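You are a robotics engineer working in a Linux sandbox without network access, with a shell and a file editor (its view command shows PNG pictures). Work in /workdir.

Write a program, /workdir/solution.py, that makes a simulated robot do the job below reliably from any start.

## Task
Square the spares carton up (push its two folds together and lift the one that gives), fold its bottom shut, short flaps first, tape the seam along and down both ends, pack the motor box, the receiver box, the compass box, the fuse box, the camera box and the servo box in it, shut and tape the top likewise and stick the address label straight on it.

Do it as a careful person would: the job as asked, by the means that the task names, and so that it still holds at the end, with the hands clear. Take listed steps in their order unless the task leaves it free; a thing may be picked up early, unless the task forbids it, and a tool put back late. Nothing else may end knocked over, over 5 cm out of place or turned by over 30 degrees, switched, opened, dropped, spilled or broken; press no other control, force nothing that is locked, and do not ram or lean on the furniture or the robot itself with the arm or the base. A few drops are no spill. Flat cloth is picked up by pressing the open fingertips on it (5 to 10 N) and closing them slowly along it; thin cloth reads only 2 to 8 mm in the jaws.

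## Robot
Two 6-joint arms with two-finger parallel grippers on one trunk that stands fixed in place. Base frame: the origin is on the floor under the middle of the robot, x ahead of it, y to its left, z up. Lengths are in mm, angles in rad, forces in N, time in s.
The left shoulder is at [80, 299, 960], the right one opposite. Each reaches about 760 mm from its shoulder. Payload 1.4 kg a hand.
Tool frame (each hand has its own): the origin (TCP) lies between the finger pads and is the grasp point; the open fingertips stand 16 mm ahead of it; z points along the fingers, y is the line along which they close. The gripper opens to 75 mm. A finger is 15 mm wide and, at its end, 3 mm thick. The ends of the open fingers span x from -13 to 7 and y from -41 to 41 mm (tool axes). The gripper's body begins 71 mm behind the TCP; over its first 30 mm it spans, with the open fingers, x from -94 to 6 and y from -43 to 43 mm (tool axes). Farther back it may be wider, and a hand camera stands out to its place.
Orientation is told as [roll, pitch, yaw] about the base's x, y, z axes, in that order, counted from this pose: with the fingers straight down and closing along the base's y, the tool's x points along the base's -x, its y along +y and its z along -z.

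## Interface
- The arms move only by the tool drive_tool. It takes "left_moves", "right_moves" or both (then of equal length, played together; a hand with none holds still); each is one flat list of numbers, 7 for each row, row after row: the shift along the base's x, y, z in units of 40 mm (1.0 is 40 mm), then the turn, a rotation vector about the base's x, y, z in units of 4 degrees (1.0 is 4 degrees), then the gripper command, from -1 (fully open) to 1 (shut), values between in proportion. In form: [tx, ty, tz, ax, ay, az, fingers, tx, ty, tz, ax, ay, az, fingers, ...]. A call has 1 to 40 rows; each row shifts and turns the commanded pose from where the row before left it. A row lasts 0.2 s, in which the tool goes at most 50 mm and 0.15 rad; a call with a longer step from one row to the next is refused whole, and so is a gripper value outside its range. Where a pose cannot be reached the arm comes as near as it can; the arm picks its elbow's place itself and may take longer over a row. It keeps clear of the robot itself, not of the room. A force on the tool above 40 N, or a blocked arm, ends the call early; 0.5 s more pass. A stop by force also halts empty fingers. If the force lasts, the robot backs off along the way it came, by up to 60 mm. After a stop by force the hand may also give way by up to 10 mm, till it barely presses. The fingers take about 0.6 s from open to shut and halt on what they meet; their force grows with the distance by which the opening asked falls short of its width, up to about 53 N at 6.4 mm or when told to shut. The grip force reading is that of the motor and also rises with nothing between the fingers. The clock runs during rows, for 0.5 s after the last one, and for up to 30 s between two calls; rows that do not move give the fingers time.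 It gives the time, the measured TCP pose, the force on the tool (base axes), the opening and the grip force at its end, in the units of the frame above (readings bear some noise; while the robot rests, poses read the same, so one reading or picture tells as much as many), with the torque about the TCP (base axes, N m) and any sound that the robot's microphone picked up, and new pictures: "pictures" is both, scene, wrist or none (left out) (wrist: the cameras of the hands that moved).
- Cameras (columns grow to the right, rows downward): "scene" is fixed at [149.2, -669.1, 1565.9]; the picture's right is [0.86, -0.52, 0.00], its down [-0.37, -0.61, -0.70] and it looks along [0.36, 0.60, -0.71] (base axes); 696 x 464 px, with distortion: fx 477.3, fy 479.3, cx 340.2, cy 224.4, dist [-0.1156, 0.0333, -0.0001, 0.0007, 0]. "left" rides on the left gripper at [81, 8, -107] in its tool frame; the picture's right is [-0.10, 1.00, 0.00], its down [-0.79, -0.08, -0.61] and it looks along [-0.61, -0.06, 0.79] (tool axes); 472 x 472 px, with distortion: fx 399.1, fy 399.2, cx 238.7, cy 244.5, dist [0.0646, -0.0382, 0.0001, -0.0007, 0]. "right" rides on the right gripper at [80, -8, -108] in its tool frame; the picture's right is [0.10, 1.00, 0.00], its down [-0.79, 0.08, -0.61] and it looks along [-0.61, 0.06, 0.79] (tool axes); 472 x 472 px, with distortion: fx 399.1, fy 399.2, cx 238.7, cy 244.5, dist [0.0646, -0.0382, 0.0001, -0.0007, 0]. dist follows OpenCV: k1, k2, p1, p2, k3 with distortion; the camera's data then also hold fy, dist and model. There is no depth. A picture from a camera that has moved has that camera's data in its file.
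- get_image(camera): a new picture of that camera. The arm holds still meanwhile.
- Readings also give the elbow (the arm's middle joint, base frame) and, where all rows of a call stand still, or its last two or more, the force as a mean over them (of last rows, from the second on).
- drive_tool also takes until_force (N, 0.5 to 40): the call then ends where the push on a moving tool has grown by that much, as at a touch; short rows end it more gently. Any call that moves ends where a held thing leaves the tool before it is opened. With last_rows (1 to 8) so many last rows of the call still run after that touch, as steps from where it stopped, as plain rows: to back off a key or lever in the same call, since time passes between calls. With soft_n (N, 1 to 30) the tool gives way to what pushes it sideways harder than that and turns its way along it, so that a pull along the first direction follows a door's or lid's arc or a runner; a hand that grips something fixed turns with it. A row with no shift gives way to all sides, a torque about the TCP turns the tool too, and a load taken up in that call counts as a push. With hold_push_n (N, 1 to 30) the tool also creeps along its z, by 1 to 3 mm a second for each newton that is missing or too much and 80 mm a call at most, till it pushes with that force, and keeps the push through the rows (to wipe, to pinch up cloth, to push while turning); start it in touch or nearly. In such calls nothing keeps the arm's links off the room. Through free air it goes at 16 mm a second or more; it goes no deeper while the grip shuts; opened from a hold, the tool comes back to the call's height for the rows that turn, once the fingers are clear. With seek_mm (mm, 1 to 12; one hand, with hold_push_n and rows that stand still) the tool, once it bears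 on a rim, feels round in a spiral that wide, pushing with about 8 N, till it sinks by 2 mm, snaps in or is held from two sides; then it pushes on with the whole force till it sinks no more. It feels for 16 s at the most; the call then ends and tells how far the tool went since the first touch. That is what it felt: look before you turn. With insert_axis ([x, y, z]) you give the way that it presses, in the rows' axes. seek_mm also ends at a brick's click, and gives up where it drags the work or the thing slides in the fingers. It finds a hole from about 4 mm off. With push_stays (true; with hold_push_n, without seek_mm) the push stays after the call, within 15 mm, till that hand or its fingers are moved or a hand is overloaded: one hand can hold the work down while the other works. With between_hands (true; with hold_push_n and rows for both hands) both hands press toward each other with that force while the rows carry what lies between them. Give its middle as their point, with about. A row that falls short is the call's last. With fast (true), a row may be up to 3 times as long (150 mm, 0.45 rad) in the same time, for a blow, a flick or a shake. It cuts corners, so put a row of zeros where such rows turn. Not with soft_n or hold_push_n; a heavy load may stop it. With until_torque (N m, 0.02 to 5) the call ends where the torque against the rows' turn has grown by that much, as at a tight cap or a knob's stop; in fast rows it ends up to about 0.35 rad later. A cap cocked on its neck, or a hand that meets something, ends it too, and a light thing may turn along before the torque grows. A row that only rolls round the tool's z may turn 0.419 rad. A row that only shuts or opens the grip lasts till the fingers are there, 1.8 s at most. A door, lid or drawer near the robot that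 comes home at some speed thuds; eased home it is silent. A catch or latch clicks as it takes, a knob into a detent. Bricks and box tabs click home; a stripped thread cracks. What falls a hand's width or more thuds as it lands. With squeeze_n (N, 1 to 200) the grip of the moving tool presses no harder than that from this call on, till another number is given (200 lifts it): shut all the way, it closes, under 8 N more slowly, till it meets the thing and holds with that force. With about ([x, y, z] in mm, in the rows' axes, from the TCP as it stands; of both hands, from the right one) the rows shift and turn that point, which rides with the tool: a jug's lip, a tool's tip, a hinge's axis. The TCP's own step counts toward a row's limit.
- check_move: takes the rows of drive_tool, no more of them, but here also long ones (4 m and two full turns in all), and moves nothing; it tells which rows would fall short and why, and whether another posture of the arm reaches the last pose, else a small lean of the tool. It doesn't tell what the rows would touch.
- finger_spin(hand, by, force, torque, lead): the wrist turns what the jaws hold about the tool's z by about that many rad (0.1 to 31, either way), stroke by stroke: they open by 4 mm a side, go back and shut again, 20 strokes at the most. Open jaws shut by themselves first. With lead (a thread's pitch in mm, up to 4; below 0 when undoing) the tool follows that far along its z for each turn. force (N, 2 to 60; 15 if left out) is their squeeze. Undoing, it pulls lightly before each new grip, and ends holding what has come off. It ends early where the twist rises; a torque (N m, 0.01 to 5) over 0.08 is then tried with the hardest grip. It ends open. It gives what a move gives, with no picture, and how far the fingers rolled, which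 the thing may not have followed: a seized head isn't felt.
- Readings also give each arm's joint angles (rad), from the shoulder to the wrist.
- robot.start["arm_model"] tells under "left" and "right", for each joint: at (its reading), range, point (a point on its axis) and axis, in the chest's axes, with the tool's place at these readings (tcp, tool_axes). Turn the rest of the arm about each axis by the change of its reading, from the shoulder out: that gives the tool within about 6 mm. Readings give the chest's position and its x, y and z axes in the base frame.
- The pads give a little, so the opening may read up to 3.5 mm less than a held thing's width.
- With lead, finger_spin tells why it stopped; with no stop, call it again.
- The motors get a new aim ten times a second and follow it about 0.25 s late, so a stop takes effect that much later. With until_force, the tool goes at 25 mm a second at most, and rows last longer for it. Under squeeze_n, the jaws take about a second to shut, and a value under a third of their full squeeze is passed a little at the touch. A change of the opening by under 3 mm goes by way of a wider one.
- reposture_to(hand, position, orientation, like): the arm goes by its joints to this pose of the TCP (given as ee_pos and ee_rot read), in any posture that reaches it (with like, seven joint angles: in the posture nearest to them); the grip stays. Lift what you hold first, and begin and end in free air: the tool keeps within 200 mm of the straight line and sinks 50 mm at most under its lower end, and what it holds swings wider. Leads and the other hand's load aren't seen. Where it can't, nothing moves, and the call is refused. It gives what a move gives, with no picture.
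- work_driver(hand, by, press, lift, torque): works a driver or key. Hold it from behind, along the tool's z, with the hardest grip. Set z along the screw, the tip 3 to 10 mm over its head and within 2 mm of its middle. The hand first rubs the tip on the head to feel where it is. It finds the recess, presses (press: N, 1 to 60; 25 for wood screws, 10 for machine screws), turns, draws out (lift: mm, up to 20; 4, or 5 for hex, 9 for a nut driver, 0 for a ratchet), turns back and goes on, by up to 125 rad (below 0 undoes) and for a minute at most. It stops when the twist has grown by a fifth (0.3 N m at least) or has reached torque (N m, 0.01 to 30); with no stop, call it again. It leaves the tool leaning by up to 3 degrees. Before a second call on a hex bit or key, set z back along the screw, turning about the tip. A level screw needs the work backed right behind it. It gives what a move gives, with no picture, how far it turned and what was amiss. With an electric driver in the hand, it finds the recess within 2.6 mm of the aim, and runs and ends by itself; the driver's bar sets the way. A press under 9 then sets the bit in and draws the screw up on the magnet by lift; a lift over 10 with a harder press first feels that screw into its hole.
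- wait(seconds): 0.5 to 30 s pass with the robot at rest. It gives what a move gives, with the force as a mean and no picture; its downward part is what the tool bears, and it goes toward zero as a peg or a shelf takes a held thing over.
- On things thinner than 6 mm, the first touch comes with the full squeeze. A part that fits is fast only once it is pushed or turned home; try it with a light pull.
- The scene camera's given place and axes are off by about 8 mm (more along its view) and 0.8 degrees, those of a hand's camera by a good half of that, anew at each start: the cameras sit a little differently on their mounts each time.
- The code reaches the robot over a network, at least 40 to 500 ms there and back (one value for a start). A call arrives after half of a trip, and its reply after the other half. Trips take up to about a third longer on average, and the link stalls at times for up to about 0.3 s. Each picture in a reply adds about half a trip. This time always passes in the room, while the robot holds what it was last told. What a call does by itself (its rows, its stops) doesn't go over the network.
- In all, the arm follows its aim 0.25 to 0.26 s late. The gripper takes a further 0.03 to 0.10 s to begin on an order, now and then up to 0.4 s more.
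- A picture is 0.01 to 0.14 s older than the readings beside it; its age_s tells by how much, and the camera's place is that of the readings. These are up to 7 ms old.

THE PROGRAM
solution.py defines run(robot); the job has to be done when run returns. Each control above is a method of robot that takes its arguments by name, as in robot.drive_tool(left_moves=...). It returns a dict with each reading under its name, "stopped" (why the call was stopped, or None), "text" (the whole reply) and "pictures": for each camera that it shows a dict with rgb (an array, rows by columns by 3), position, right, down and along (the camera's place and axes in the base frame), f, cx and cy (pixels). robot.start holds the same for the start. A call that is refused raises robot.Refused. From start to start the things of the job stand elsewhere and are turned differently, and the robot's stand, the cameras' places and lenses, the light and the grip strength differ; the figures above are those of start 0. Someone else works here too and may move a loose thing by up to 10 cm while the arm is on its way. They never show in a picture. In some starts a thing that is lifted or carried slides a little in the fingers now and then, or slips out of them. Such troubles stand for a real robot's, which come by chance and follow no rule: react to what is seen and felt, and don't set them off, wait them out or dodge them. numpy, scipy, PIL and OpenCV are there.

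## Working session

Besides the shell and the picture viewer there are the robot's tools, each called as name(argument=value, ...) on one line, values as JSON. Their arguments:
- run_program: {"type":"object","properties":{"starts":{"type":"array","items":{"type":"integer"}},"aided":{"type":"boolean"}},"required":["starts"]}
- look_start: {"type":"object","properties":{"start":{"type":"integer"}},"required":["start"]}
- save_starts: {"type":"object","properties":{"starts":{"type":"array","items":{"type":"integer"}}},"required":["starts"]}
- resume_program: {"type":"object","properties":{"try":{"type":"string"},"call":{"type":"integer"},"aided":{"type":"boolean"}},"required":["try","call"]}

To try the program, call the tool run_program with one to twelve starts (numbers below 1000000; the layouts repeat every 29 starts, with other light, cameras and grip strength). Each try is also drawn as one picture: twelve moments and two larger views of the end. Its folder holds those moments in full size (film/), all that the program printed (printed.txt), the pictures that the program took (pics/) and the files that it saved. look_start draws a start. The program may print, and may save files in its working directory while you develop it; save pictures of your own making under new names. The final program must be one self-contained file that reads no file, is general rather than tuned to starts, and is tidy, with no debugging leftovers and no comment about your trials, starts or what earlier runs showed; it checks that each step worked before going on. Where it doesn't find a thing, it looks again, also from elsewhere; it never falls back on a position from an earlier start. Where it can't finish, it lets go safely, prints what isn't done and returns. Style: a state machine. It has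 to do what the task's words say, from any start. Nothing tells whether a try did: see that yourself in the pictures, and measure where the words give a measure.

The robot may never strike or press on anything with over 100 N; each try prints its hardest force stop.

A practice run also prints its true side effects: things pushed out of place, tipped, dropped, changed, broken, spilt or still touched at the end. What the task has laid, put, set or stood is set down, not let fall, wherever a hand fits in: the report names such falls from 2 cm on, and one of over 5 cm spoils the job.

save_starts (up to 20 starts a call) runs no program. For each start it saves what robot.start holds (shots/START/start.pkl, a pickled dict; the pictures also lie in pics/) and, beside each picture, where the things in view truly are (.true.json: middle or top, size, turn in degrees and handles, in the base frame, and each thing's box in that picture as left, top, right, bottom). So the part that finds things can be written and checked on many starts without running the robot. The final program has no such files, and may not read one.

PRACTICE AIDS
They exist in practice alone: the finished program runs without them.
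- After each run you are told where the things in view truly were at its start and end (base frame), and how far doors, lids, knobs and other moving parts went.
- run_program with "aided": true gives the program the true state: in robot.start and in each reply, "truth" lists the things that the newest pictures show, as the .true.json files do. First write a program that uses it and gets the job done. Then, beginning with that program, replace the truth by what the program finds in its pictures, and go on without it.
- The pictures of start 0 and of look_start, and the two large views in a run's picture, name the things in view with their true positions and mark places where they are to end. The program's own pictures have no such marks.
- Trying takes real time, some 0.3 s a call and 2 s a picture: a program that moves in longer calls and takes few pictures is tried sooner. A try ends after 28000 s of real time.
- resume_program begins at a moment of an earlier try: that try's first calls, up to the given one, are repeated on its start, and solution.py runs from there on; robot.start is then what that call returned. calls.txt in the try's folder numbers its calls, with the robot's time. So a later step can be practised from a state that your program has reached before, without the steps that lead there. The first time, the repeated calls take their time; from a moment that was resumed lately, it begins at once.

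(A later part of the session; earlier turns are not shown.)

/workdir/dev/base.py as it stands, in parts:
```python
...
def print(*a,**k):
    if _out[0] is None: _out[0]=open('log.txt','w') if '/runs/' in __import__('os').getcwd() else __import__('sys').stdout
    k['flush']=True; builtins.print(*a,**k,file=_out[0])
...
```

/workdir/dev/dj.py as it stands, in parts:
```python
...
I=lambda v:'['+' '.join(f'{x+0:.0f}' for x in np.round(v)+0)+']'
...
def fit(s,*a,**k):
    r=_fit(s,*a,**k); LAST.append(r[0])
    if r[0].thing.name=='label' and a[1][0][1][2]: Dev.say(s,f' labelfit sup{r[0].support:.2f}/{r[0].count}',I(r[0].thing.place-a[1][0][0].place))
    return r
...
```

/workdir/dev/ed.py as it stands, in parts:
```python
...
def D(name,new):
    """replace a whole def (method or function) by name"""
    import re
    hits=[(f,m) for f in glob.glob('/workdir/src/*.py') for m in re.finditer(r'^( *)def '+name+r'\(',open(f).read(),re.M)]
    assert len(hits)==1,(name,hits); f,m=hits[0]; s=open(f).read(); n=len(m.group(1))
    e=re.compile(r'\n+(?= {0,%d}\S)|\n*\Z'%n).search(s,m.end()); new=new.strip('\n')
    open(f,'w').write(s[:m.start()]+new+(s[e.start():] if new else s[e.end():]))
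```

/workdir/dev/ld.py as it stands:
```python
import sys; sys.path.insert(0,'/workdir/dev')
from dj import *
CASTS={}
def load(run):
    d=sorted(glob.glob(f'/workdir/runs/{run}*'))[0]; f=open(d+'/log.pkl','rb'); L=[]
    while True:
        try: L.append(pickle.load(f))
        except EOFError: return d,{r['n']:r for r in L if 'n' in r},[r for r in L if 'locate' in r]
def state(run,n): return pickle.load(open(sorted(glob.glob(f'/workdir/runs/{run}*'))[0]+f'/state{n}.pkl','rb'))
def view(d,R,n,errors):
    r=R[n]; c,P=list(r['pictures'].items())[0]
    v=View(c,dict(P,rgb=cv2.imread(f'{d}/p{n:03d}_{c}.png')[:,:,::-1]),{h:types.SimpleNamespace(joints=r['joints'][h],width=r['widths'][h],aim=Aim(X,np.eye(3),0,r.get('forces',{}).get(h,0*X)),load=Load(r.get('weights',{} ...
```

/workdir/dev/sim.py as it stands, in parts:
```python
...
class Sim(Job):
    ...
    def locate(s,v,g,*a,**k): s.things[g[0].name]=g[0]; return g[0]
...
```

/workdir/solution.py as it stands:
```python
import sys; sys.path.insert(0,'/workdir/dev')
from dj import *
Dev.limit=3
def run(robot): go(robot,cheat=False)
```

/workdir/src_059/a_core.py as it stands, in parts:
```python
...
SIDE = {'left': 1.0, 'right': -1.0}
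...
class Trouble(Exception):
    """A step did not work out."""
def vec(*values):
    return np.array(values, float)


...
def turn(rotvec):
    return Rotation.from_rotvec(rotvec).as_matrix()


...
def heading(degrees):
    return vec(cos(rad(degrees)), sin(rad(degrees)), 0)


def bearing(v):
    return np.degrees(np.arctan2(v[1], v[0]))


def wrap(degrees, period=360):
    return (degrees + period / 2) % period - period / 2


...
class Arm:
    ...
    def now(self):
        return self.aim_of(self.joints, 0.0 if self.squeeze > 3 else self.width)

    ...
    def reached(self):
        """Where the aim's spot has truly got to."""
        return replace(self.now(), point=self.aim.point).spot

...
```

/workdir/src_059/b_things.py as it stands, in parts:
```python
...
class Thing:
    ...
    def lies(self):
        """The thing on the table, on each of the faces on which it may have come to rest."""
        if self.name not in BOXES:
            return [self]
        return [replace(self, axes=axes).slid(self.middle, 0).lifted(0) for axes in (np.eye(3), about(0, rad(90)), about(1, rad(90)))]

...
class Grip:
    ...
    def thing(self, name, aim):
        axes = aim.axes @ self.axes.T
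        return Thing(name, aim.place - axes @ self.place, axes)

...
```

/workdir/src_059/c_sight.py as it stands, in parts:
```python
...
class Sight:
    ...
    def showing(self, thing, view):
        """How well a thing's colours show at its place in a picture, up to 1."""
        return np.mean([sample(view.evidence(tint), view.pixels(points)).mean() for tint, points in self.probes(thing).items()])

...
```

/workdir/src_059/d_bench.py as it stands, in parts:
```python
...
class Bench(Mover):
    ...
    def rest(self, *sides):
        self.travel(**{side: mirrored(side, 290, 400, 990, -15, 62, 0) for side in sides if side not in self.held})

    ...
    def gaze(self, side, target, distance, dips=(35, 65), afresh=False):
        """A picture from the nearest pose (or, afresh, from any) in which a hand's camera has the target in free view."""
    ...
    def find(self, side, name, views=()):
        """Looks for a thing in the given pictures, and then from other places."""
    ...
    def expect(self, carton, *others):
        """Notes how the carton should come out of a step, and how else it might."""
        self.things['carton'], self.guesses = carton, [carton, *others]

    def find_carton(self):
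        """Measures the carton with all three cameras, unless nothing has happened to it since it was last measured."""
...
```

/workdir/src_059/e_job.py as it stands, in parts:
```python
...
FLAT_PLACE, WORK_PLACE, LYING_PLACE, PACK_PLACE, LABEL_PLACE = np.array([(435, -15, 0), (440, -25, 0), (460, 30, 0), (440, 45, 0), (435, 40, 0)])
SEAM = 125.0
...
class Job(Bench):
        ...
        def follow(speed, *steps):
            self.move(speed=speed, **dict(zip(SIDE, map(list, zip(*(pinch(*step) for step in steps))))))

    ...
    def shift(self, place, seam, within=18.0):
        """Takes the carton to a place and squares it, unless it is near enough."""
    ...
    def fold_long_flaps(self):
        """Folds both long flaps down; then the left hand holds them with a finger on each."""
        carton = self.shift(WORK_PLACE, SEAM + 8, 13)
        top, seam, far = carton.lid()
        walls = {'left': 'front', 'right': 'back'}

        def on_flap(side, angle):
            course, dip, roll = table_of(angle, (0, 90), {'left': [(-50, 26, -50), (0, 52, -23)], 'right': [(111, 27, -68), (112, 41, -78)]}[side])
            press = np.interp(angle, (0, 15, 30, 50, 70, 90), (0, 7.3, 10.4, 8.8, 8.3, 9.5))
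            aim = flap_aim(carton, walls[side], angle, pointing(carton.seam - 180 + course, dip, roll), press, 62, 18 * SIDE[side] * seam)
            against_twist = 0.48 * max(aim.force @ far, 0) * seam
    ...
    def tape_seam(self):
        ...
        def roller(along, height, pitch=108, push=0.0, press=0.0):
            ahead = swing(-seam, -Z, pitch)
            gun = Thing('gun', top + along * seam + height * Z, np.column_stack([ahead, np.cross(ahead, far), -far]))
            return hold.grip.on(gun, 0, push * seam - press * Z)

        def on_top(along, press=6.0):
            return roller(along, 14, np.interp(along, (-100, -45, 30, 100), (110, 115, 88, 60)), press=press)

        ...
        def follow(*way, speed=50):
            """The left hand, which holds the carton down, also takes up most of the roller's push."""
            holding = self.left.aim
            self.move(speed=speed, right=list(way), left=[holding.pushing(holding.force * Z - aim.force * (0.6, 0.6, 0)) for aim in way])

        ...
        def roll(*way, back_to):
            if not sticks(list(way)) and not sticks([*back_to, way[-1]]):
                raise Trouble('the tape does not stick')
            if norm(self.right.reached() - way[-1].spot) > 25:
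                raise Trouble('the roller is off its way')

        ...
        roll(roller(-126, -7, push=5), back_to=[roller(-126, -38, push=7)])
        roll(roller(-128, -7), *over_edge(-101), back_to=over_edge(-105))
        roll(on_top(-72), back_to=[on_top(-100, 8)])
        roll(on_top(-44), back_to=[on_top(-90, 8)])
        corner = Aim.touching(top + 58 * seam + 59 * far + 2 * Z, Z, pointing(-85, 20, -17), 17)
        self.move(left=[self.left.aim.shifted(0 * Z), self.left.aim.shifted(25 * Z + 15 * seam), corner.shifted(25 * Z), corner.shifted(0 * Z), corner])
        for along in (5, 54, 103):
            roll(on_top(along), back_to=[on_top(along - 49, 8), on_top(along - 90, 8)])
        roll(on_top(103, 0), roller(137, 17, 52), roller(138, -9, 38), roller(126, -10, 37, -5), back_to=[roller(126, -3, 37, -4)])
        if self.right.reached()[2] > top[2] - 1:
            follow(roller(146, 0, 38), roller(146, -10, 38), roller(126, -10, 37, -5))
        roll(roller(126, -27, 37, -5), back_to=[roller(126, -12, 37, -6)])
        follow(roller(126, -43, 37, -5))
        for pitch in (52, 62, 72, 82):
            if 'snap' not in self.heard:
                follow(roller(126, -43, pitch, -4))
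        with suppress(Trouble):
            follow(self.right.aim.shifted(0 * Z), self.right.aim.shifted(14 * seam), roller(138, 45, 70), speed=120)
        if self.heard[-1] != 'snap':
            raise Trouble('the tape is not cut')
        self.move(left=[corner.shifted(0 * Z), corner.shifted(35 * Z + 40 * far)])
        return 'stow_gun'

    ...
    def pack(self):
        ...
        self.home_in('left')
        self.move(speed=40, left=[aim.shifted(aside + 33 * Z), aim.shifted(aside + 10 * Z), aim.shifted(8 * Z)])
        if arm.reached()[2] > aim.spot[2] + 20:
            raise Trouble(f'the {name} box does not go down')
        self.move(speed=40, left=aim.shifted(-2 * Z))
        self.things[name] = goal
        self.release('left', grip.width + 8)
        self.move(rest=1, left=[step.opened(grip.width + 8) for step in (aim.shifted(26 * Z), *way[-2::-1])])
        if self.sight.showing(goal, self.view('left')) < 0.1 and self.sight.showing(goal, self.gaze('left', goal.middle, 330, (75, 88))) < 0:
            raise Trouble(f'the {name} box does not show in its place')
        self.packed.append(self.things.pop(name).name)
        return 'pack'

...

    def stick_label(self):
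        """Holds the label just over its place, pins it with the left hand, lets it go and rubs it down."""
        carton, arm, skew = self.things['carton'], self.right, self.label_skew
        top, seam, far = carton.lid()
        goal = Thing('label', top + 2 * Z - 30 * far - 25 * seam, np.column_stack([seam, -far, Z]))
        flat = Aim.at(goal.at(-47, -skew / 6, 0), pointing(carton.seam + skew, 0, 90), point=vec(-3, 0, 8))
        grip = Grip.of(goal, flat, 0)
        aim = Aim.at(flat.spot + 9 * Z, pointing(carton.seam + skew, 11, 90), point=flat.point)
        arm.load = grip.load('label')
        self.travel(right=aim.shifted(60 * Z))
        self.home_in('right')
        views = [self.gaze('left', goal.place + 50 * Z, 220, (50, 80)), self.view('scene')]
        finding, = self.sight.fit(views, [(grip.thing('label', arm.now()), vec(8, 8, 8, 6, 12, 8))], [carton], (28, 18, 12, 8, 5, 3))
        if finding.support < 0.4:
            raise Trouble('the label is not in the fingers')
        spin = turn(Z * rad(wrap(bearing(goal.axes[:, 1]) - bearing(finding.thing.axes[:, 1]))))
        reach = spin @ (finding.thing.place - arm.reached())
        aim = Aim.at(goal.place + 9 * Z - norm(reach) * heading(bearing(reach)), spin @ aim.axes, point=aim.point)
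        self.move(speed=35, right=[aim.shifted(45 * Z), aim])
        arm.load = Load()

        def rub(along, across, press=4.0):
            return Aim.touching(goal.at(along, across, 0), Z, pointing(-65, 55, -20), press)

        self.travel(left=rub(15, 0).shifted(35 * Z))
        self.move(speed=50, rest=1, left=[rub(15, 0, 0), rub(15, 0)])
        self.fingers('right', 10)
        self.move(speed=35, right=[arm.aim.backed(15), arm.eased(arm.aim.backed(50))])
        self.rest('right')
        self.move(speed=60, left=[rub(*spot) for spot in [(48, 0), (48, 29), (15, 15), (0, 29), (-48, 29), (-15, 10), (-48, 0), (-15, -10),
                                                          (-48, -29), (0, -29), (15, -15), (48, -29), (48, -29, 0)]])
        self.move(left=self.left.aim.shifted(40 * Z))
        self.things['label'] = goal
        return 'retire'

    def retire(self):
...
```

```bash
cd /workdir && dev/lq 059_start113 217 226 | cut -c1-140;  dev/lq 059_start113 591 598 | cut -c1-140; ls runs/059_start113/film runs/059_start113/p2[0-3]*; python3 - <<'E'
import sys; sys.path.insert(0,'/workdir/dev')
from ld import *
for run,ns in (('059_start113',(219,220,221,592,593,594)),('059_start89',(252,253,254))):
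    d,R,_=load(run)
    for n in ns: print(n,I(np.degrees(R[n]['joints']['right'])),I(R[n]['right_ee_pos']),I(R[n]['right_elbow']),I(R[n]['right_ft_force']),R[n]['right_torque'],R[n]['clock'])
E
```

```text
--- 059_start113
 #217 L[432 69 917] e[3 4 -7] F[3 -3 17] R[344 65 902] e[4 -6 7] F[-4 4 1] w22 rip
 #218 L[432 69 917] e[3 4 -7] F[4 -3 17] R[344 64 888] e[4 -7 10] F[-3 4 1] w22 
 #219 L[433 69 919] e[4 3 -5] F[1 -1 16] R[343 68 887] e[4 -2 8] F[-3 4 2] w22 rip, snap
 #220 L[433 64 928] e[4 -2 4] F[0 0 0] R[323 63 945] e[-7 -16 -22] F[-1 0 0] w22 !! stopped in row 9 (right hand): the arm was blocked; the 
 #221 L[457 98 951] e[0 4 -8] F[0 -1 0] 
== stow_gun #222 t=481
 hold#225 gun [4 0 -8] [0 -4 0] d[0 -3 3] sup0.94/110
--- 059_start113
 #591 L[428 76 840] e[-2 8 -6] F[3 -2 15] R[342 62 803] e[2 -9 2] F[-5 4 2] w22 rip
 #592 L[428 76 840] e[-2 8 -6] F[2 -1 16] R[343 66 803] e[3 -4 2] F[-3 4 0] w22 snap
 #593 L[429 71 848] e[-1 4 2] F[0 0 0] R[319 59 862] e[-12 -19 -27] F[0 0 1] w22 !! stopped in row 9 (right hand): the arm was blocked; the 
 #594 L[456 101 872] e[-1 4 -8] F[-2 0 0] 
== stow_gun #595 t=1198
 hold#598 gun [4 0 -9] [0 -3 0] d[-1 -2 5] sup0.92/115
runs/059_start113/p201_right.png
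runs/059_start113/p202_scene.png
runs/059_start113/p203_left.png
runs/059_start113/p224_right.png
runs/059_start113/p225_scene.png
runs/059_start113/p230_right.png
runs/059_start113/p231_scene.png
runs/059_start113/p234_left.png
runs/059_start113/p236_right.png
runs/059_start113/p237_scene.png

runs/059_start113/film:
00_0s.png
01_140s.png
02_423s.png
03_628s.png
04_811s.png
05_883s.png
06_956s.png
07_1091s.png
08_1227s.png
09_1279s.png
10_1299s.png
11_1367s.png
219 [86 16 120 -49 -43 -50] [261 140 1091] [68 -256 1223] [-3 4 -3] [0.47, 0.62, -0.07] 474.6
220 [80 6 124 -43 -35 -36] [296 110 1171] [58 -305 1223] [-1 0 -4] [0.16, 0.08, 0.0] 477.8
221 [70 -5 109 -12 -24 -17] [296 110 1171] [58 -305 1223] [0 0 -4] [0.15, 0.13, 0.02] 479.3
592 [86 29 129 -72 -43 -51] [260 136 1003] [78 -203 1212] [-3 4 -5] [0.58, 0.56, -0.02] 1191.9
593 [79 17 134 -66 -34 -37] [291 105 1086] [61 -296 1224] [0 0 -4] [0.22, 0.07, 0.0] 1195.3
594 [70 -3 128 -33 -24 -17] [291 105 1086] [61 -296 1224] [0 0 -4] [0.14, 0.09, -0.01] 1196.8
252 [82 18 121 -44 -38 -49] [282 139 1048] [74 -245 1221] [-4 3 -5] [0.52, 0.53, -0.16] 457.4
253 [76 8 124 -36 -30 -34] [312 110 1159] [61 -298 1223] [0 -1 -5] [0.18, 0.1, -0.04] 459.6
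254 [66 -4 108 -10 -19 -16] [312 110 1159] [61 -298 1223] [0 0 -5] [0.14, 0.1, 0.0] 461.4
```

```bash
cd /workdir && grep -E "fuse|TROUB" runs/059_start113/log.txt | cut -c1-120; grep -E "servo|TROUB" runs/059_start90/log.txt | cut -c1-120 | head -9;  grep -E "compass|TROUB" runs/059_start101/log.txt | cut -c1-120 | head -6; dev/lq 059_start113 345 356 | cut -c1-120; dev/lq 059_start97 374 402 | cut -c1-130 | grep -v "^ #38[4-9]"
```

```text
 see[67] fuse[674 301 753] y42 d[3 3 0]-0 sup1.00/56
 hold#72 fuse [2 0 -4] [0 0 0] d[2 1 2] sup0.97/35
 hold#75 fuse [0 0 0] [0 0 0] d[2 3 1] sup1.00/33
 see[346] fuse[587 326 753] y-151 d[2 3 0]+0 sup1.00/53
!! TROUBLE the fuse is not squarely in the jaws
 see[370] fuse[649 307 753] y-151 d[3 3 0]-1 sup0.85/34
!! TROUBLE no room to grip the fuse
 see[390] fuse[649 307 753] y30 d[3 4 0]-0 sup1.00/53
 hold#395 fuse [2 0 -1] [0 0 0] d[3 1 2] sup1.00/40
 hold#398 fuse [0 0 1] [0 0 0] d[3 4 0] sup1.00/40
 see[406] fuse[589 315 753] y-171 d[2 3 0]-0 sup1.00/53
 hold#411 fuse [4 0 -7] [0 0 0] d[2 2 1] sup1.00/28
 hold#417 fuse [0 0 0] [0 0 0] d[2 -1 1] sup1.00/32
 showing fuse 0.36
 see[67] NONE servo[566 215 754] y94 sup0.45/60
 see[69, 70] servo[566 218 754] y95 d[0 3 0]+0 sup1.00/53
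 see[72] servo[565 218 754] y95 d[-1 3 0]+1 sup1.00/62
 hold#77 servo [-1 1 -4] [0 0 0] d[-1 3 -1] sup1.00/47
 hold#80 servo [1 -1 1] [0 0 0] d[-4 2 -1] sup1.00/50
 see[322] servo[636 403 754] y76 d[-2 1 0]-0 sup0.83/65
!! TROUBLE no room to grip the servo
 see[342] servo[640 404 754] y-104 d[2 2 0]-1 sup1.00/71
 hold#347 servo [0 4 0] [1 0 0] d[1 3 2] sup0.95/58
 see[67] compass[442 305 754] y36 d[0 1 0]+0 sup1.00/60
!! TROUBLE the compass is not squarely in the jaws
 see[86] NONE compass[352 265 754] y-145 sup0.07/58
 see[88, 89] compass[352 265 754] y-55 d[1 1 0]+0 sup0.73/48
 see[91] compass[352 264 754] y-55 d[0 0 0]+0 sup0.85/61
 hold#96 compass [-3 1 2] [0 0 0] d[1 1 -2] sup0.96/48
--- 059_start113
 see346 fuse[587 326 753] y-151 d[2 3 0]+0 sup1.00/53
 #347 L[583 327 738] e[-4 1 -2] F[0 0 -1] w75 
 #348 L[583 327 735] e[-4 1 -5] F[1 0 1] 
 #349 L[581 327 733] e[-5 1 -7] F[0 0 0] w14 
 #350 L[582 325 802] e[-1 1 -3] F[0 0 -1] w14 
!! TROUBLE the fuse is not squarely in the jaws
 #354 L[575 321 815] e[0 1 2] F[-2 0 0] w14 R[280 -289 961] e[0 1 0] F[0 0 0] w75 
 #355 R[281 -289 975] e[2 -1 4] F[1 0 -1] w75 
 #356 R[281 -289 974] e[2 -1 3] F[-1 0 0] w75 
--- 059_start97
== pack #374 t=806
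 see377 camera[353 364 758] y141 d[1 0 0]+0 sup1.00/50
 see379 camera[354 362 758] y141 d[2 -1 0]+0 sup1.00/61
 #380 L[351 361 739] e[-2 -1 -1] F[0 0 1] w75 
 #381 L[349 361 736] e[-5 -1 -4] F[-1 -1 -1] w44 
 #382 L[354 363 807] e[2 -1 2] F[0 0 1] w23 !! stopped in row 5 (left hand): the held thing left the tool; the commanded pose is n
!! TROUBLE a move ended early: stopped in row 5 (left hand): the held thing left the tool; the commanded pose is now the measured 
== pack #391 t=836
 see393 carton[435 35 793] D122 sh88 d[1 -1 1]-0 true sh88 sup0.90/317
 see399 camera[358 365 758] y140 d[1 0 0]-0 sup1.00/60
 #400 L[357 365 740] e[-1 0 0] F[1 1 1] w75 
 #401 L[356 365 737] e[-2 0 -3] F[2 1 0] w44 
 #402 L[359 367 807] e[2 1 2] F[0 0 0] w44 
```

```bash
cd /workdir && sed -n '/^class Thing/,/^class Carton/p' src/b_things.py; python3 - <<'E'
import sys; sys.path.insert(0,'/workdir/dev')
from ld import *
d,R,_=load('059_start87'); st=state('059_start87',473); s=st['sight']; g=st['things']['motor']
for n in (460,462,463,464,465): print(n,s.showing(g,view(d,R,n,s.errors)).round(2))
E
```

```text
class Thing:
    """Something rigid: its name, the place of its origin and its axes as columns."""
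    name: str
    place: np.ndarray
    axes: np.ndarray

    @cached_property
    def blocks(self):
        return [replace(b, middle=self.at(*b.middle), axes=self.axes @ b.axes) for b in SHAPES[self.name]]

    def at(self, *local):
        return self.place + self.axes @ vec(*local)

    def varied(self, change):
        """The thing, shifted along its own axes and turned about them (in degrees)."""
        return replace(self, place=self.at(*change[:3]), axes=self.axes @ turn(rad(change[3:6])))

    @property
    def middle(self):
        return self.at(-141, 50, 0) if self.name == 'gun' else self.blocks[0].middle if self.name in BOXES else self.place

    def likes(self):
        """The thing in each of the ways to name its sides that cannot be told apart."""
        if self.name not in BOXES:
            return [self]
        period = 90 if np.ptp(BOXES[self.name][0][:2]) == 0 else 180
        ends = [self] if self.axes[2, 2] > 0.5 else [self, self.slid(self.middle, 180)]
        return [end.varied(vec(0, 0, 0, 0, 0, degrees)) for end in ends for degrees in range(0, 360, period)]

    def lies(self):
        """The thing on the table, on each of the faces on which it may have come to rest."""
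        if self.name not in BOXES:
            return [self]
        return [replace(self, axes=axes).slid(self.middle, 0).lifted(0) for axes in (np.eye(3), about(0, rad(90)), about(1, rad(90)))]

    def lifted(self, height):
        """The thing with its lowest corner so high over the table."""
        return replace(self, place=self.place + (TABLE + height - min(b.corners()[:, 2].min() for b in self.blocks)) * Z)

    def balls(self):
        balls = np.array(BALLS[self.name])
        return self.place + balls[:, :3] @ self.axes.T, balls[:, 3]

    def slid(self, middle, degrees):
        """The thing with its middle at another place of the same height, turned about the vertical."""
        spin = turn(Z * rad(degrees))
        return replace(self, place=vec(*middle[:2], self.middle[2]) + spin @ (self.place - self.middle), axes=spin @ self.axes)


@dataclass
class Carton(Thing):
460 -0.1
462 -0.11
463 0.3
464 -0.11
465 -0.18
```

```bash
cd /workdir && python3 - <<'E'
import sys; sys.path.insert(0,'dev')
from ed import *
R("""        if self.sight.showing(goal, self.view('left')) < 0.1 and self.sight.showing(goal, self.gaze('left', goal.middle, 330, (75, 88))) < 0:
            raise Trouble(f'the {name} box does not show in its place')
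""","""        if not any(self.sight.showing(goal, self.view(camera)) > 0.1 for camera in ('left', 'scene')):
            stray = self.locate([self.gaze('left', goal.middle, 380), self.view('scene')], goal.lies(), (300,), 0.8)
            if stray and norm(stray.middle - self.things['carton'].middle) > 100:
                raise Trouble(f'the {name} box lies outside the carton')
""")
R("""        roll(on_top(103, 0), roller(137, 17, 52), roller(138, -9, 38), roller(126, -10, 37, -5), back_to=[roller(126, -3, 37, -4)])
        if self.right.reached()[2] > top[2] - 1:
            follow(roller(146, 0, 38), roller(146, -10, 38), roller(126, -10, 37, -5))
        roll(roller(126, -27, 37, -5), back_to=[roller(126, -12, 37, -6)])
        follow(roller(126, -43, 37, -5))
        for pitch in (52, 62, 72, 82):
            if 'snap' not in self.heard:
                follow(roller(126, -43, pitch, -4))
""","""        follow(on_top(103, 0), roller(137, 17, 52), roller(138, -8, 38))
        short, high = np.clip((self.right.reached() - self.right.aim.spot) @ np.c_[-seam, Z] - 3, 0, 12)
        follow(roller(138 + (short + high) / 2, -10 - high, 38), roller(126, -10 - high, 37, -5))
        roll(roller(126, -27 - high / 2, 37, -5), back_to=[roller(126, -11 - high / 2, 37, -6)])
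        follow(roller(126, -43 - high / 2, 37, -5))
        for pitch in (52, 62, 72, 82):
            if 'snap' not in self.heard:
                follow(roller(126, -43 - high / 2, pitch, -4))
""")
R("self.shift(WORK_PLACE, SEAM + 8, 13)","self.shift(WORK_PLACE - 6 * heading(SEAM), SEAM + 8, 13)")
R("""        views = [self.gaze('left', goal.place + 50 * Z, 220, (50, 80)), self.view('scene')]
        finding, = self.sight.fit(views, [(grip.thing('label', arm.now()), vec(8, 8, 8, 6, 12, 8))], [carton], (28, 18, 12, 8, 5, 3))
        if finding.support < 0.4:
            raise Trouble('the label is not in the fingers')
        spin = turn(Z * rad(wrap(bearing(goal.axes[:, 1]) - bearing(finding.thing.axes[:, 1]))))
        reach = spin @ (finding.thing.place - arm.reached())
""","""        label = self.regard_label(grip.thing('label', arm.now()))
        spin = turn(Z * rad(wrap(bearing(goal.axes[:, 1]) - bearing(label.axes[:, 1]))))
        reach = spin @ (label.place - arm.reached())
""")
R("""    def stick_label(self):
""","""    def regard_label(self, guess):
        \"\"\"Measures how the label hangs in the right hand.\"\"\"
        findings = []
        for enough in (0.7, 0.55, 0.4):
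            views = [self.gaze('left', guess.place, 220, (50, 80), afresh=bool(findings)), self.view('scene')]
            findings += self.sight.fit(views, [(guess, vec(8, 8, 8, 6, 12, 8))], [self.things['carton']], (28, 18, 12, 8, 5, 3))
            if max(findings).support > enough:
                return max(findings).thing
        raise Trouble('the label is not in the fingers')

    def stick_label(self):
""")
R("        return 'retire'\n","        return 'check_label'\n")
D('retire','''
    def check_label(self):
        """Makes sure that the label lies straight on the carton, and takes the hands clear."""
        self.expect(self.things['carton'])
        carton, label = self.find_carton(), self.find('left', 'label')
        self.rest(*SIDE)
        if abs(wrap(bearing(label.axes[:, 0]) - carton.seam, 180)) > 8:
            print('Not done: the label does not lie straight on the carton.')
''')
E
grep -n "retire" -r dev src | head; grep -n "BALLS" -A6 src/b_things.py | head -30; python3 dev/sim.py 0 14
```

```text
23:BALLS = {name: [(*corner * (vec(*size) / 2 - 9) + size[2] / 2 * Z, 12) for corner in CUBE] for name, (size, _) in BOXES.items()}
24:BALLS['gun'] = [*((x, y, z, r) for x, y, r in [(0, 0, 14), (-11, 16, 12), (-45, 20, 18)] for z in (-14, 14)),
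25-                *((*vec(-104, 59, 0) + 28 * heading(a), 32) for a in range(0, 360, 60)), *((x, 33, 0, 19) for x in range(-170, -290, -22))]
26:BALLS['label'] = [(x, y, 0, 22) for x in (-10, 38) for y in (-20, 20)]
27-
28-
29-@dataclass
30-class Thing:
31-    """Something rigid: its name, the place of its origin and its axes as columns."""
32-    name: str
--
70:        balls = np.array(BALLS[self.name])
71-        return self.place + balls[:, :3] @ self.axes.T, balls[:, 3]
72-
73-    def slid(self, middle, degrees):
74-        """The thing with its middle at another place of the same height, turned about the vertical."""
75-        spin = turn(Z * rad(degrees))
76-        return replace(self, place=vec(*middle[:2], self.middle[2]) + spin @ (self.place - self.middle), axes=spin @ self.axes)
--
167:        balls = [(*(vec(*ball[:3]) - self.place) @ self.axes, ball[3]) for ball in BALLS[name]]
168-        return Load(weight, (middle - self.place) @ self.axes, balls)
0: t=957 cpu=35 pics=190 clear=3 pack=8 skew=-15
14: t=937 cpu=33 pics=185 clear=3 pack=7 skew=10
  square_carton:297 left camera 11 body 4/6grep: src/__pycache__/e_job.cpython-313.pyc: binary file matches
```

```bash
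cd /workdir && cat dev/build.py && python3 dev/build.py && wc solution.py && (python3 -m pyflakes solution.py 2>&1 | head) ; sed -n '1,/^class Arm/p' solution.py
```

```text
import glob,re,sys
parts=[''.join(l for l in open(f) if '# build: skip' not in l).strip('\n') for f in sorted(glob.glob('/workdir/src/[a-z]_*.py'))]
out=sys.argv[1] if len(sys.argv)>1 else '/workdir/solution.py'
open(out,'w').write('\n\n\n'.join(parts)+'\n'); print(out,sum(p.count('\n')+1 for p in parts),'lines')
/workdir/solution.py 1920 lines
  1928  12767 105984 solution.py
python3.13: No module named pyflakes
"""Erects, packs, tapes and labels the spares carton with two soft arms. Lengths in mm, forces in N."""
import re
from collections import Counter
from contextlib import suppress
from dataclasses import dataclass, field, replace
from functools import cached_property
from itertools import product

import cv2
import numpy as np
from numpy import cos, sin, radians as rad
from numpy.linalg import norm
from scipy.ndimage import map_coordinates
from scipy.optimize import least_squares
from scipy.spatial.transform import Rotation

# ---------------------------------------------------------------- geometry

X, Y, Z = np.eye(3)
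SIDE = {'left': 1.0, 'right': -1.0}
OTHER = {'left': 'right', 'right': 'left'}
TABLE = 740.0


class Trouble(Exception):
    """A step did not work out."""


def vec(*values):
    return np.array(values, float)


def unit(v):
    return np.asarray(v, float) / norm(v)


def turn(rotvec):
    return Rotation.from_rotvec(rotvec).as_matrix()


def turn_of(matrix):
    return Rotation.from_matrix(matrix).as_rotvec()


def heading(degrees):
    return vec(cos(rad(degrees)), sin(rad(degrees)), 0)


def bearing(v):
    return np.degrees(np.arctan2(v[1], v[0]))


def wrap(degrees, period=360):
    return (degrees + period / 2) % period - period / 2


def swing(start, toward, degrees):
    """The direction `start` turned by so many degrees toward the perpendicular direction `toward`."""
    return start * cos(rad(degrees)) + toward * sin(rad(degrees))


def frame(z, x):
    z = unit(z)
    x = unit(x - z * (x @ z))
    return np.column_stack([x, np.cross(z, x), z])


def pointing(course, dip, roll=0.0):
    """Tool axes with the fingers along a bearing and dipped below level; without roll the camera hangs underneath."""
    z, x = (swing(heading(course), -Z, dip + more) for more in (0, 90))
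    return frame(z, swing(x, np.cross(z, x), roll))


def about(axis, angles):
    """Rotation matrices about a coordinate axis, for an array of angles."""
    i, j = (axis + 1) % 3, (axis + 2) % 3
    out = np.zeros(np.shape(angles) + (3, 3))
    out[..., axis, axis] = 1
    out[..., i, i] = out[..., j, j] = cos(angles)
    out[..., j, i] = sin(angles)
    out[..., i, j] = -sin(angles)
    return out


CUBE = np.array(list(product((-1.0, 1.0), repeat=3)))
LATTICE = np.array(list(product(np.linspace(-1, 1, 7), repeat=3)))
GLOBE = np.array([swing(heading(a), Z, e) for a in range(9, 360, 18) for e in (-89, -45, -1, 1, 45, 89)])


@dataclass
class Block:
    """A cuboid: its middle, its axes as columns, its half sizes, its colour and the radii by which it is rounded."""
    middle: np.ndarray
    axes: np.ndarray
    half: np.ndarray
    tint: str = ''
    radii: tuple = ()

    def distance(self, points):
        over = abs((points - self.middle) @ self.axes) - self.half
        return norm(np.maximum(over, 0), axis=-1) + np.minimum(over.max(-1), 0)

    def corners(self):
        local = np.sign(GLOBE) * (self.half - self.radii) + GLOBE * self.radii if self.radii else CUBE * self.half
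        return self.middle + local @ self.axes.T

    def hides(self, eye, points):
        start, rays = (eye - self.middle) @ self.axes, (points - eye) @ self.axes + 1e-9
        near, far = np.sort([(-self.half - start) / rays, (self.half - start) / rays], axis=0)
        return np.maximum(near.max(-1), 0) < np.minimum(far.min(-1), 1 - 2 / norm(rays, axis=-1))


def block(middle, size, tint='', radii=()):
    return Block(vec(*middle), np.eye(3), vec(*size) / 2, tint, radii)


# ---------------------------------------------------------------- the arms

JOINT_LOW = vec(-2.55, -1.536, 0.44, -1.536, -1.536, -2.059)
JOINT_HIGH = vec(2.55, 2.059, 3.054, 1.536, 1.536, 2.059)
STIFFNESS = vec(80, 80, 80, 10, 10, 10) * 1000
FRICTION = rad([0.2, 0.33, 0.42, 0.2, 0.3, 0.25])
STRIDE = vec(450, 450, 400, 260, 200, 150)
FLANGE = np.array([[0, 0, 1], [0, 1, 0], [-1, 0, 0.]])
TIP = vec(-3, 0, 16)
TRUNK = [block((0, 0, 832), (344, 910, 104)), *(block((60, 300 * sign, 920), (140, 130, 70)) for sign in (1, -1))]
FINGER_BALLS = [(x, y, z, r) for z, y, r, xs in [(12, 1, 4, (-9, 3)), (-4, 2, 6, (-16, -7, 1)), (-22, 4, 8, (-25, -13, -1)),
                                                 (-42, 7, 11, (-38, -21, -4)), (-63, 13, 14, (-80, -55, -31, -7))] for x in xs]


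class Chain:
    """The links of an arm, given the errors of its six joint readings, of its foot's place and of its foot's tilt."""

    def __init__(self, side, errors=np.zeros(11)):
        self.side, self.offsets = side, errors[..., :6]
        self.foot = vec(60, 300 * SIDE[side], 960) + errors[..., 6:9]
        self.stand = about(0, errors[..., 9]) @ about(1, errors[..., 10])

    def links(self, q):
        """Places and axes of the shoulder, elbow, both wrist joints and the tool, for one or many postures."""
        q = np.moveaxis(q + self.offsets, -1, 0)
        base = self.stand @ about(2, q[0])
        upper = base @ about(1, q[1])
        fore = upper @ about(1, q[2] - np.pi / 2)
        wrist = fore @ about(1, q[3])
        hand = wrist @ about(2, q[4]) @ about(0, q[5])
        axes = [upper, fore, wrist, hand, hand @ FLANGE]
        places = [self.foot + base @ vec(20, 0, 0)]
        for matrix, step in zip(axes, [(0, 0, 264), (245, 0, 60), (74, 0, 0), (166.35, 0, -44)]):
            places.append(places[-1] + matrix @ vec(*step))
        return places, axes

    def tool(self, q):
        places, axes = self.links(q)
        return places[-1], axes[-1]

    def posture(self, place, axes):
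        """The joint readings for one or many tool poses, and the margin to the arm's limits (below zero: out of reach)."""
        w = np.moveaxis((place - 166.35 * axes[..., 2] - 44 * axes[..., 0] - self.foot) @ self.stand, -1, 0)
        yaw = np.arctan2(w[1], w[0])
        m = np.moveaxis(about(2, -yaw) @ self.stand.T @ axes @ FLANGE.T, (-2, -1), (0, 1))
        pitch = (np.arctan2(-m[2, 0], m[0, 0]) + 2) % (2 * np.pi) - 2
        r, z = np.hypot(w[0], w[1]) - 20 - 74 * cos(pitch), w[2] + 74 * sin(pitch)
        upper, fore, reach = 264.0, np.hypot(245, 60), np.hypot(r, z)
        bend = np.arccos(np.clip((reach ** 2 - upper ** 2 - fore ** 2) / (2 * upper * fore), -1, 1))
        shoulder = np.arctan2(r, z) - np.arctan2(fore * sin(bend), upper + fore * cos(bend))
        elbow = bend + np.arctan2(60, 245)
        q = np.stack([yaw, shoulder, elbow, pitch - shoulder - elbow + np.pi / 2,
                      np.arcsin(np.clip(m[1, 0], -1, 1)), np.arctan2(-m[1, 2], m[1, 1])], -1) - self.offsets
        return q, np.minimum(joint_margin(q), (upper + fore - reach - 4) / 100)

    def torques(self, q, point, force):
        """What the joints must give, in one or many postures, for a force that is exerted at a point of the tool frame."""
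        places, axes = self.links(q)
        spot, level = places[-1] + axes[-1] @ point, axes[0][..., 1]
        joints = zip([self.foot, *places[:4], places[3]], [Z, level, level, level, axes[2][..., 2], axes[3][..., 0]])
        return np.stack([np.cross(shaft, spot - pivot) @ force for pivot, shaft in joints], -1)

    def balls(self, q, opening, extra=()):
        """Balls (middles, radii) that cover the arm, and what it holds, in each of the postures q."""
        hand = [(x, s * (opening / 2 + y), z, r) for x, y, z, r in FINGER_BALLS for s in (1, -1)]
        hand += [(x, y, -85, 16) for x in (-78, -44, -10) for y in (-28, 28)]
        hand += [(-44, 0, z, 31) for z in (-110, -145, -180)]
        hand += [(x, 8 * SIDE[self.side], -112, r) for x, r in [(5, 7), (25, 7), (45, 7), (65, 7), (86, 18)]]
        groups = [[(0, 0, z, r) for z, r in [(60, 50), (120, 34), (160, 34), (200, 34), (264, 52)]],
                  [(x, 0, 60, r) for x, r in [(35, 42), (95, 30), (140, 30), (185, 30), (245, 44)]],
                  [(40, 0, 45, 30), (74, 0, 65, 36)], [], hand + list(extra)]
        groups = [np.reshape(group, (-1, 4)) for group in groups]
        middles = [place[:, None] + group[:, :3] @ matrix.swapaxes(1, 2)
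                   for place, matrix, group in zip(*self.links(np.atleast_2d(q)), groups)]
        return np.concatenate(middles, 1), np.concatenate(groups)[:, 3]


def joint_margin(q):
    return np.minimum(q - JOINT_LOW, JOINT_HIGH - q).min(-1)


@dataclass
class Aim:
    """Where a tool is to be, how far it is open, the force that it is to exert at a point of its frame, and how fast it may come."""
    place: np.ndarray
    axes: np.ndarray
    opening: float = 0.0
    force: np.ndarray = field(default_factory=lambda: np.zeros(3))
    point: np.ndarray = field(default_factory=lambda: TIP)
    speed: float = np.inf

    @staticmethod
    def at(spot, axes, opening=0.0, force=(0, 0, 0), point=TIP):
        return Aim(spot - axes @ point, axes, opening, vec(*force), point)

    @staticmethod
    def touching(spot, normal, axes, press=0.0, opening=0.0):
        """The fingertips' foremost corner on a surface with the given outward normal."""
        x, y, _ = normal @ axes
        return Aim.at(spot, axes, opening, -press * normal, TIP - vec(8 * np.clip(3 * x, -1, 1), 2 * y + opening / 2 * np.clip(10 * y, -1, 1), 0))

    @property
    def spot(self):
        return self.place + self.axes @ self.point

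    def shifted(self, by):
        return replace(self, place=self.place + by, force=np.zeros(3))

    def backed(self, distance):
        return self.shifted(-distance * self.axes[:, 2])

    def opened(self, opening):
        return replace(self, opening=opening)

    def pushing(self, force):
        return replace(self, force=force)

    def gently(self):
        return replace(self, speed=25)

    def toward(self, goal, share):
        axes = turn(turn_of(goal.axes @ self.axes.T) * share) @ self.axes
        start = self.place + self.axes @ goal.point
        return Aim.at(start + (goal.spot - start) * share, axes, goal.opening,
                      self.force + (goal.force - self.force) * share, goal.point)


@dataclass
class Load:
    """What a hand holds: its weight, its centre of mass and balls that cover it, in the tool frame."""
    weight: float = 0.0
    middle: np.ndarray = field(default_factory=lambda: np.zeros(3))
    balls: tuple = ()


class Arm:
```

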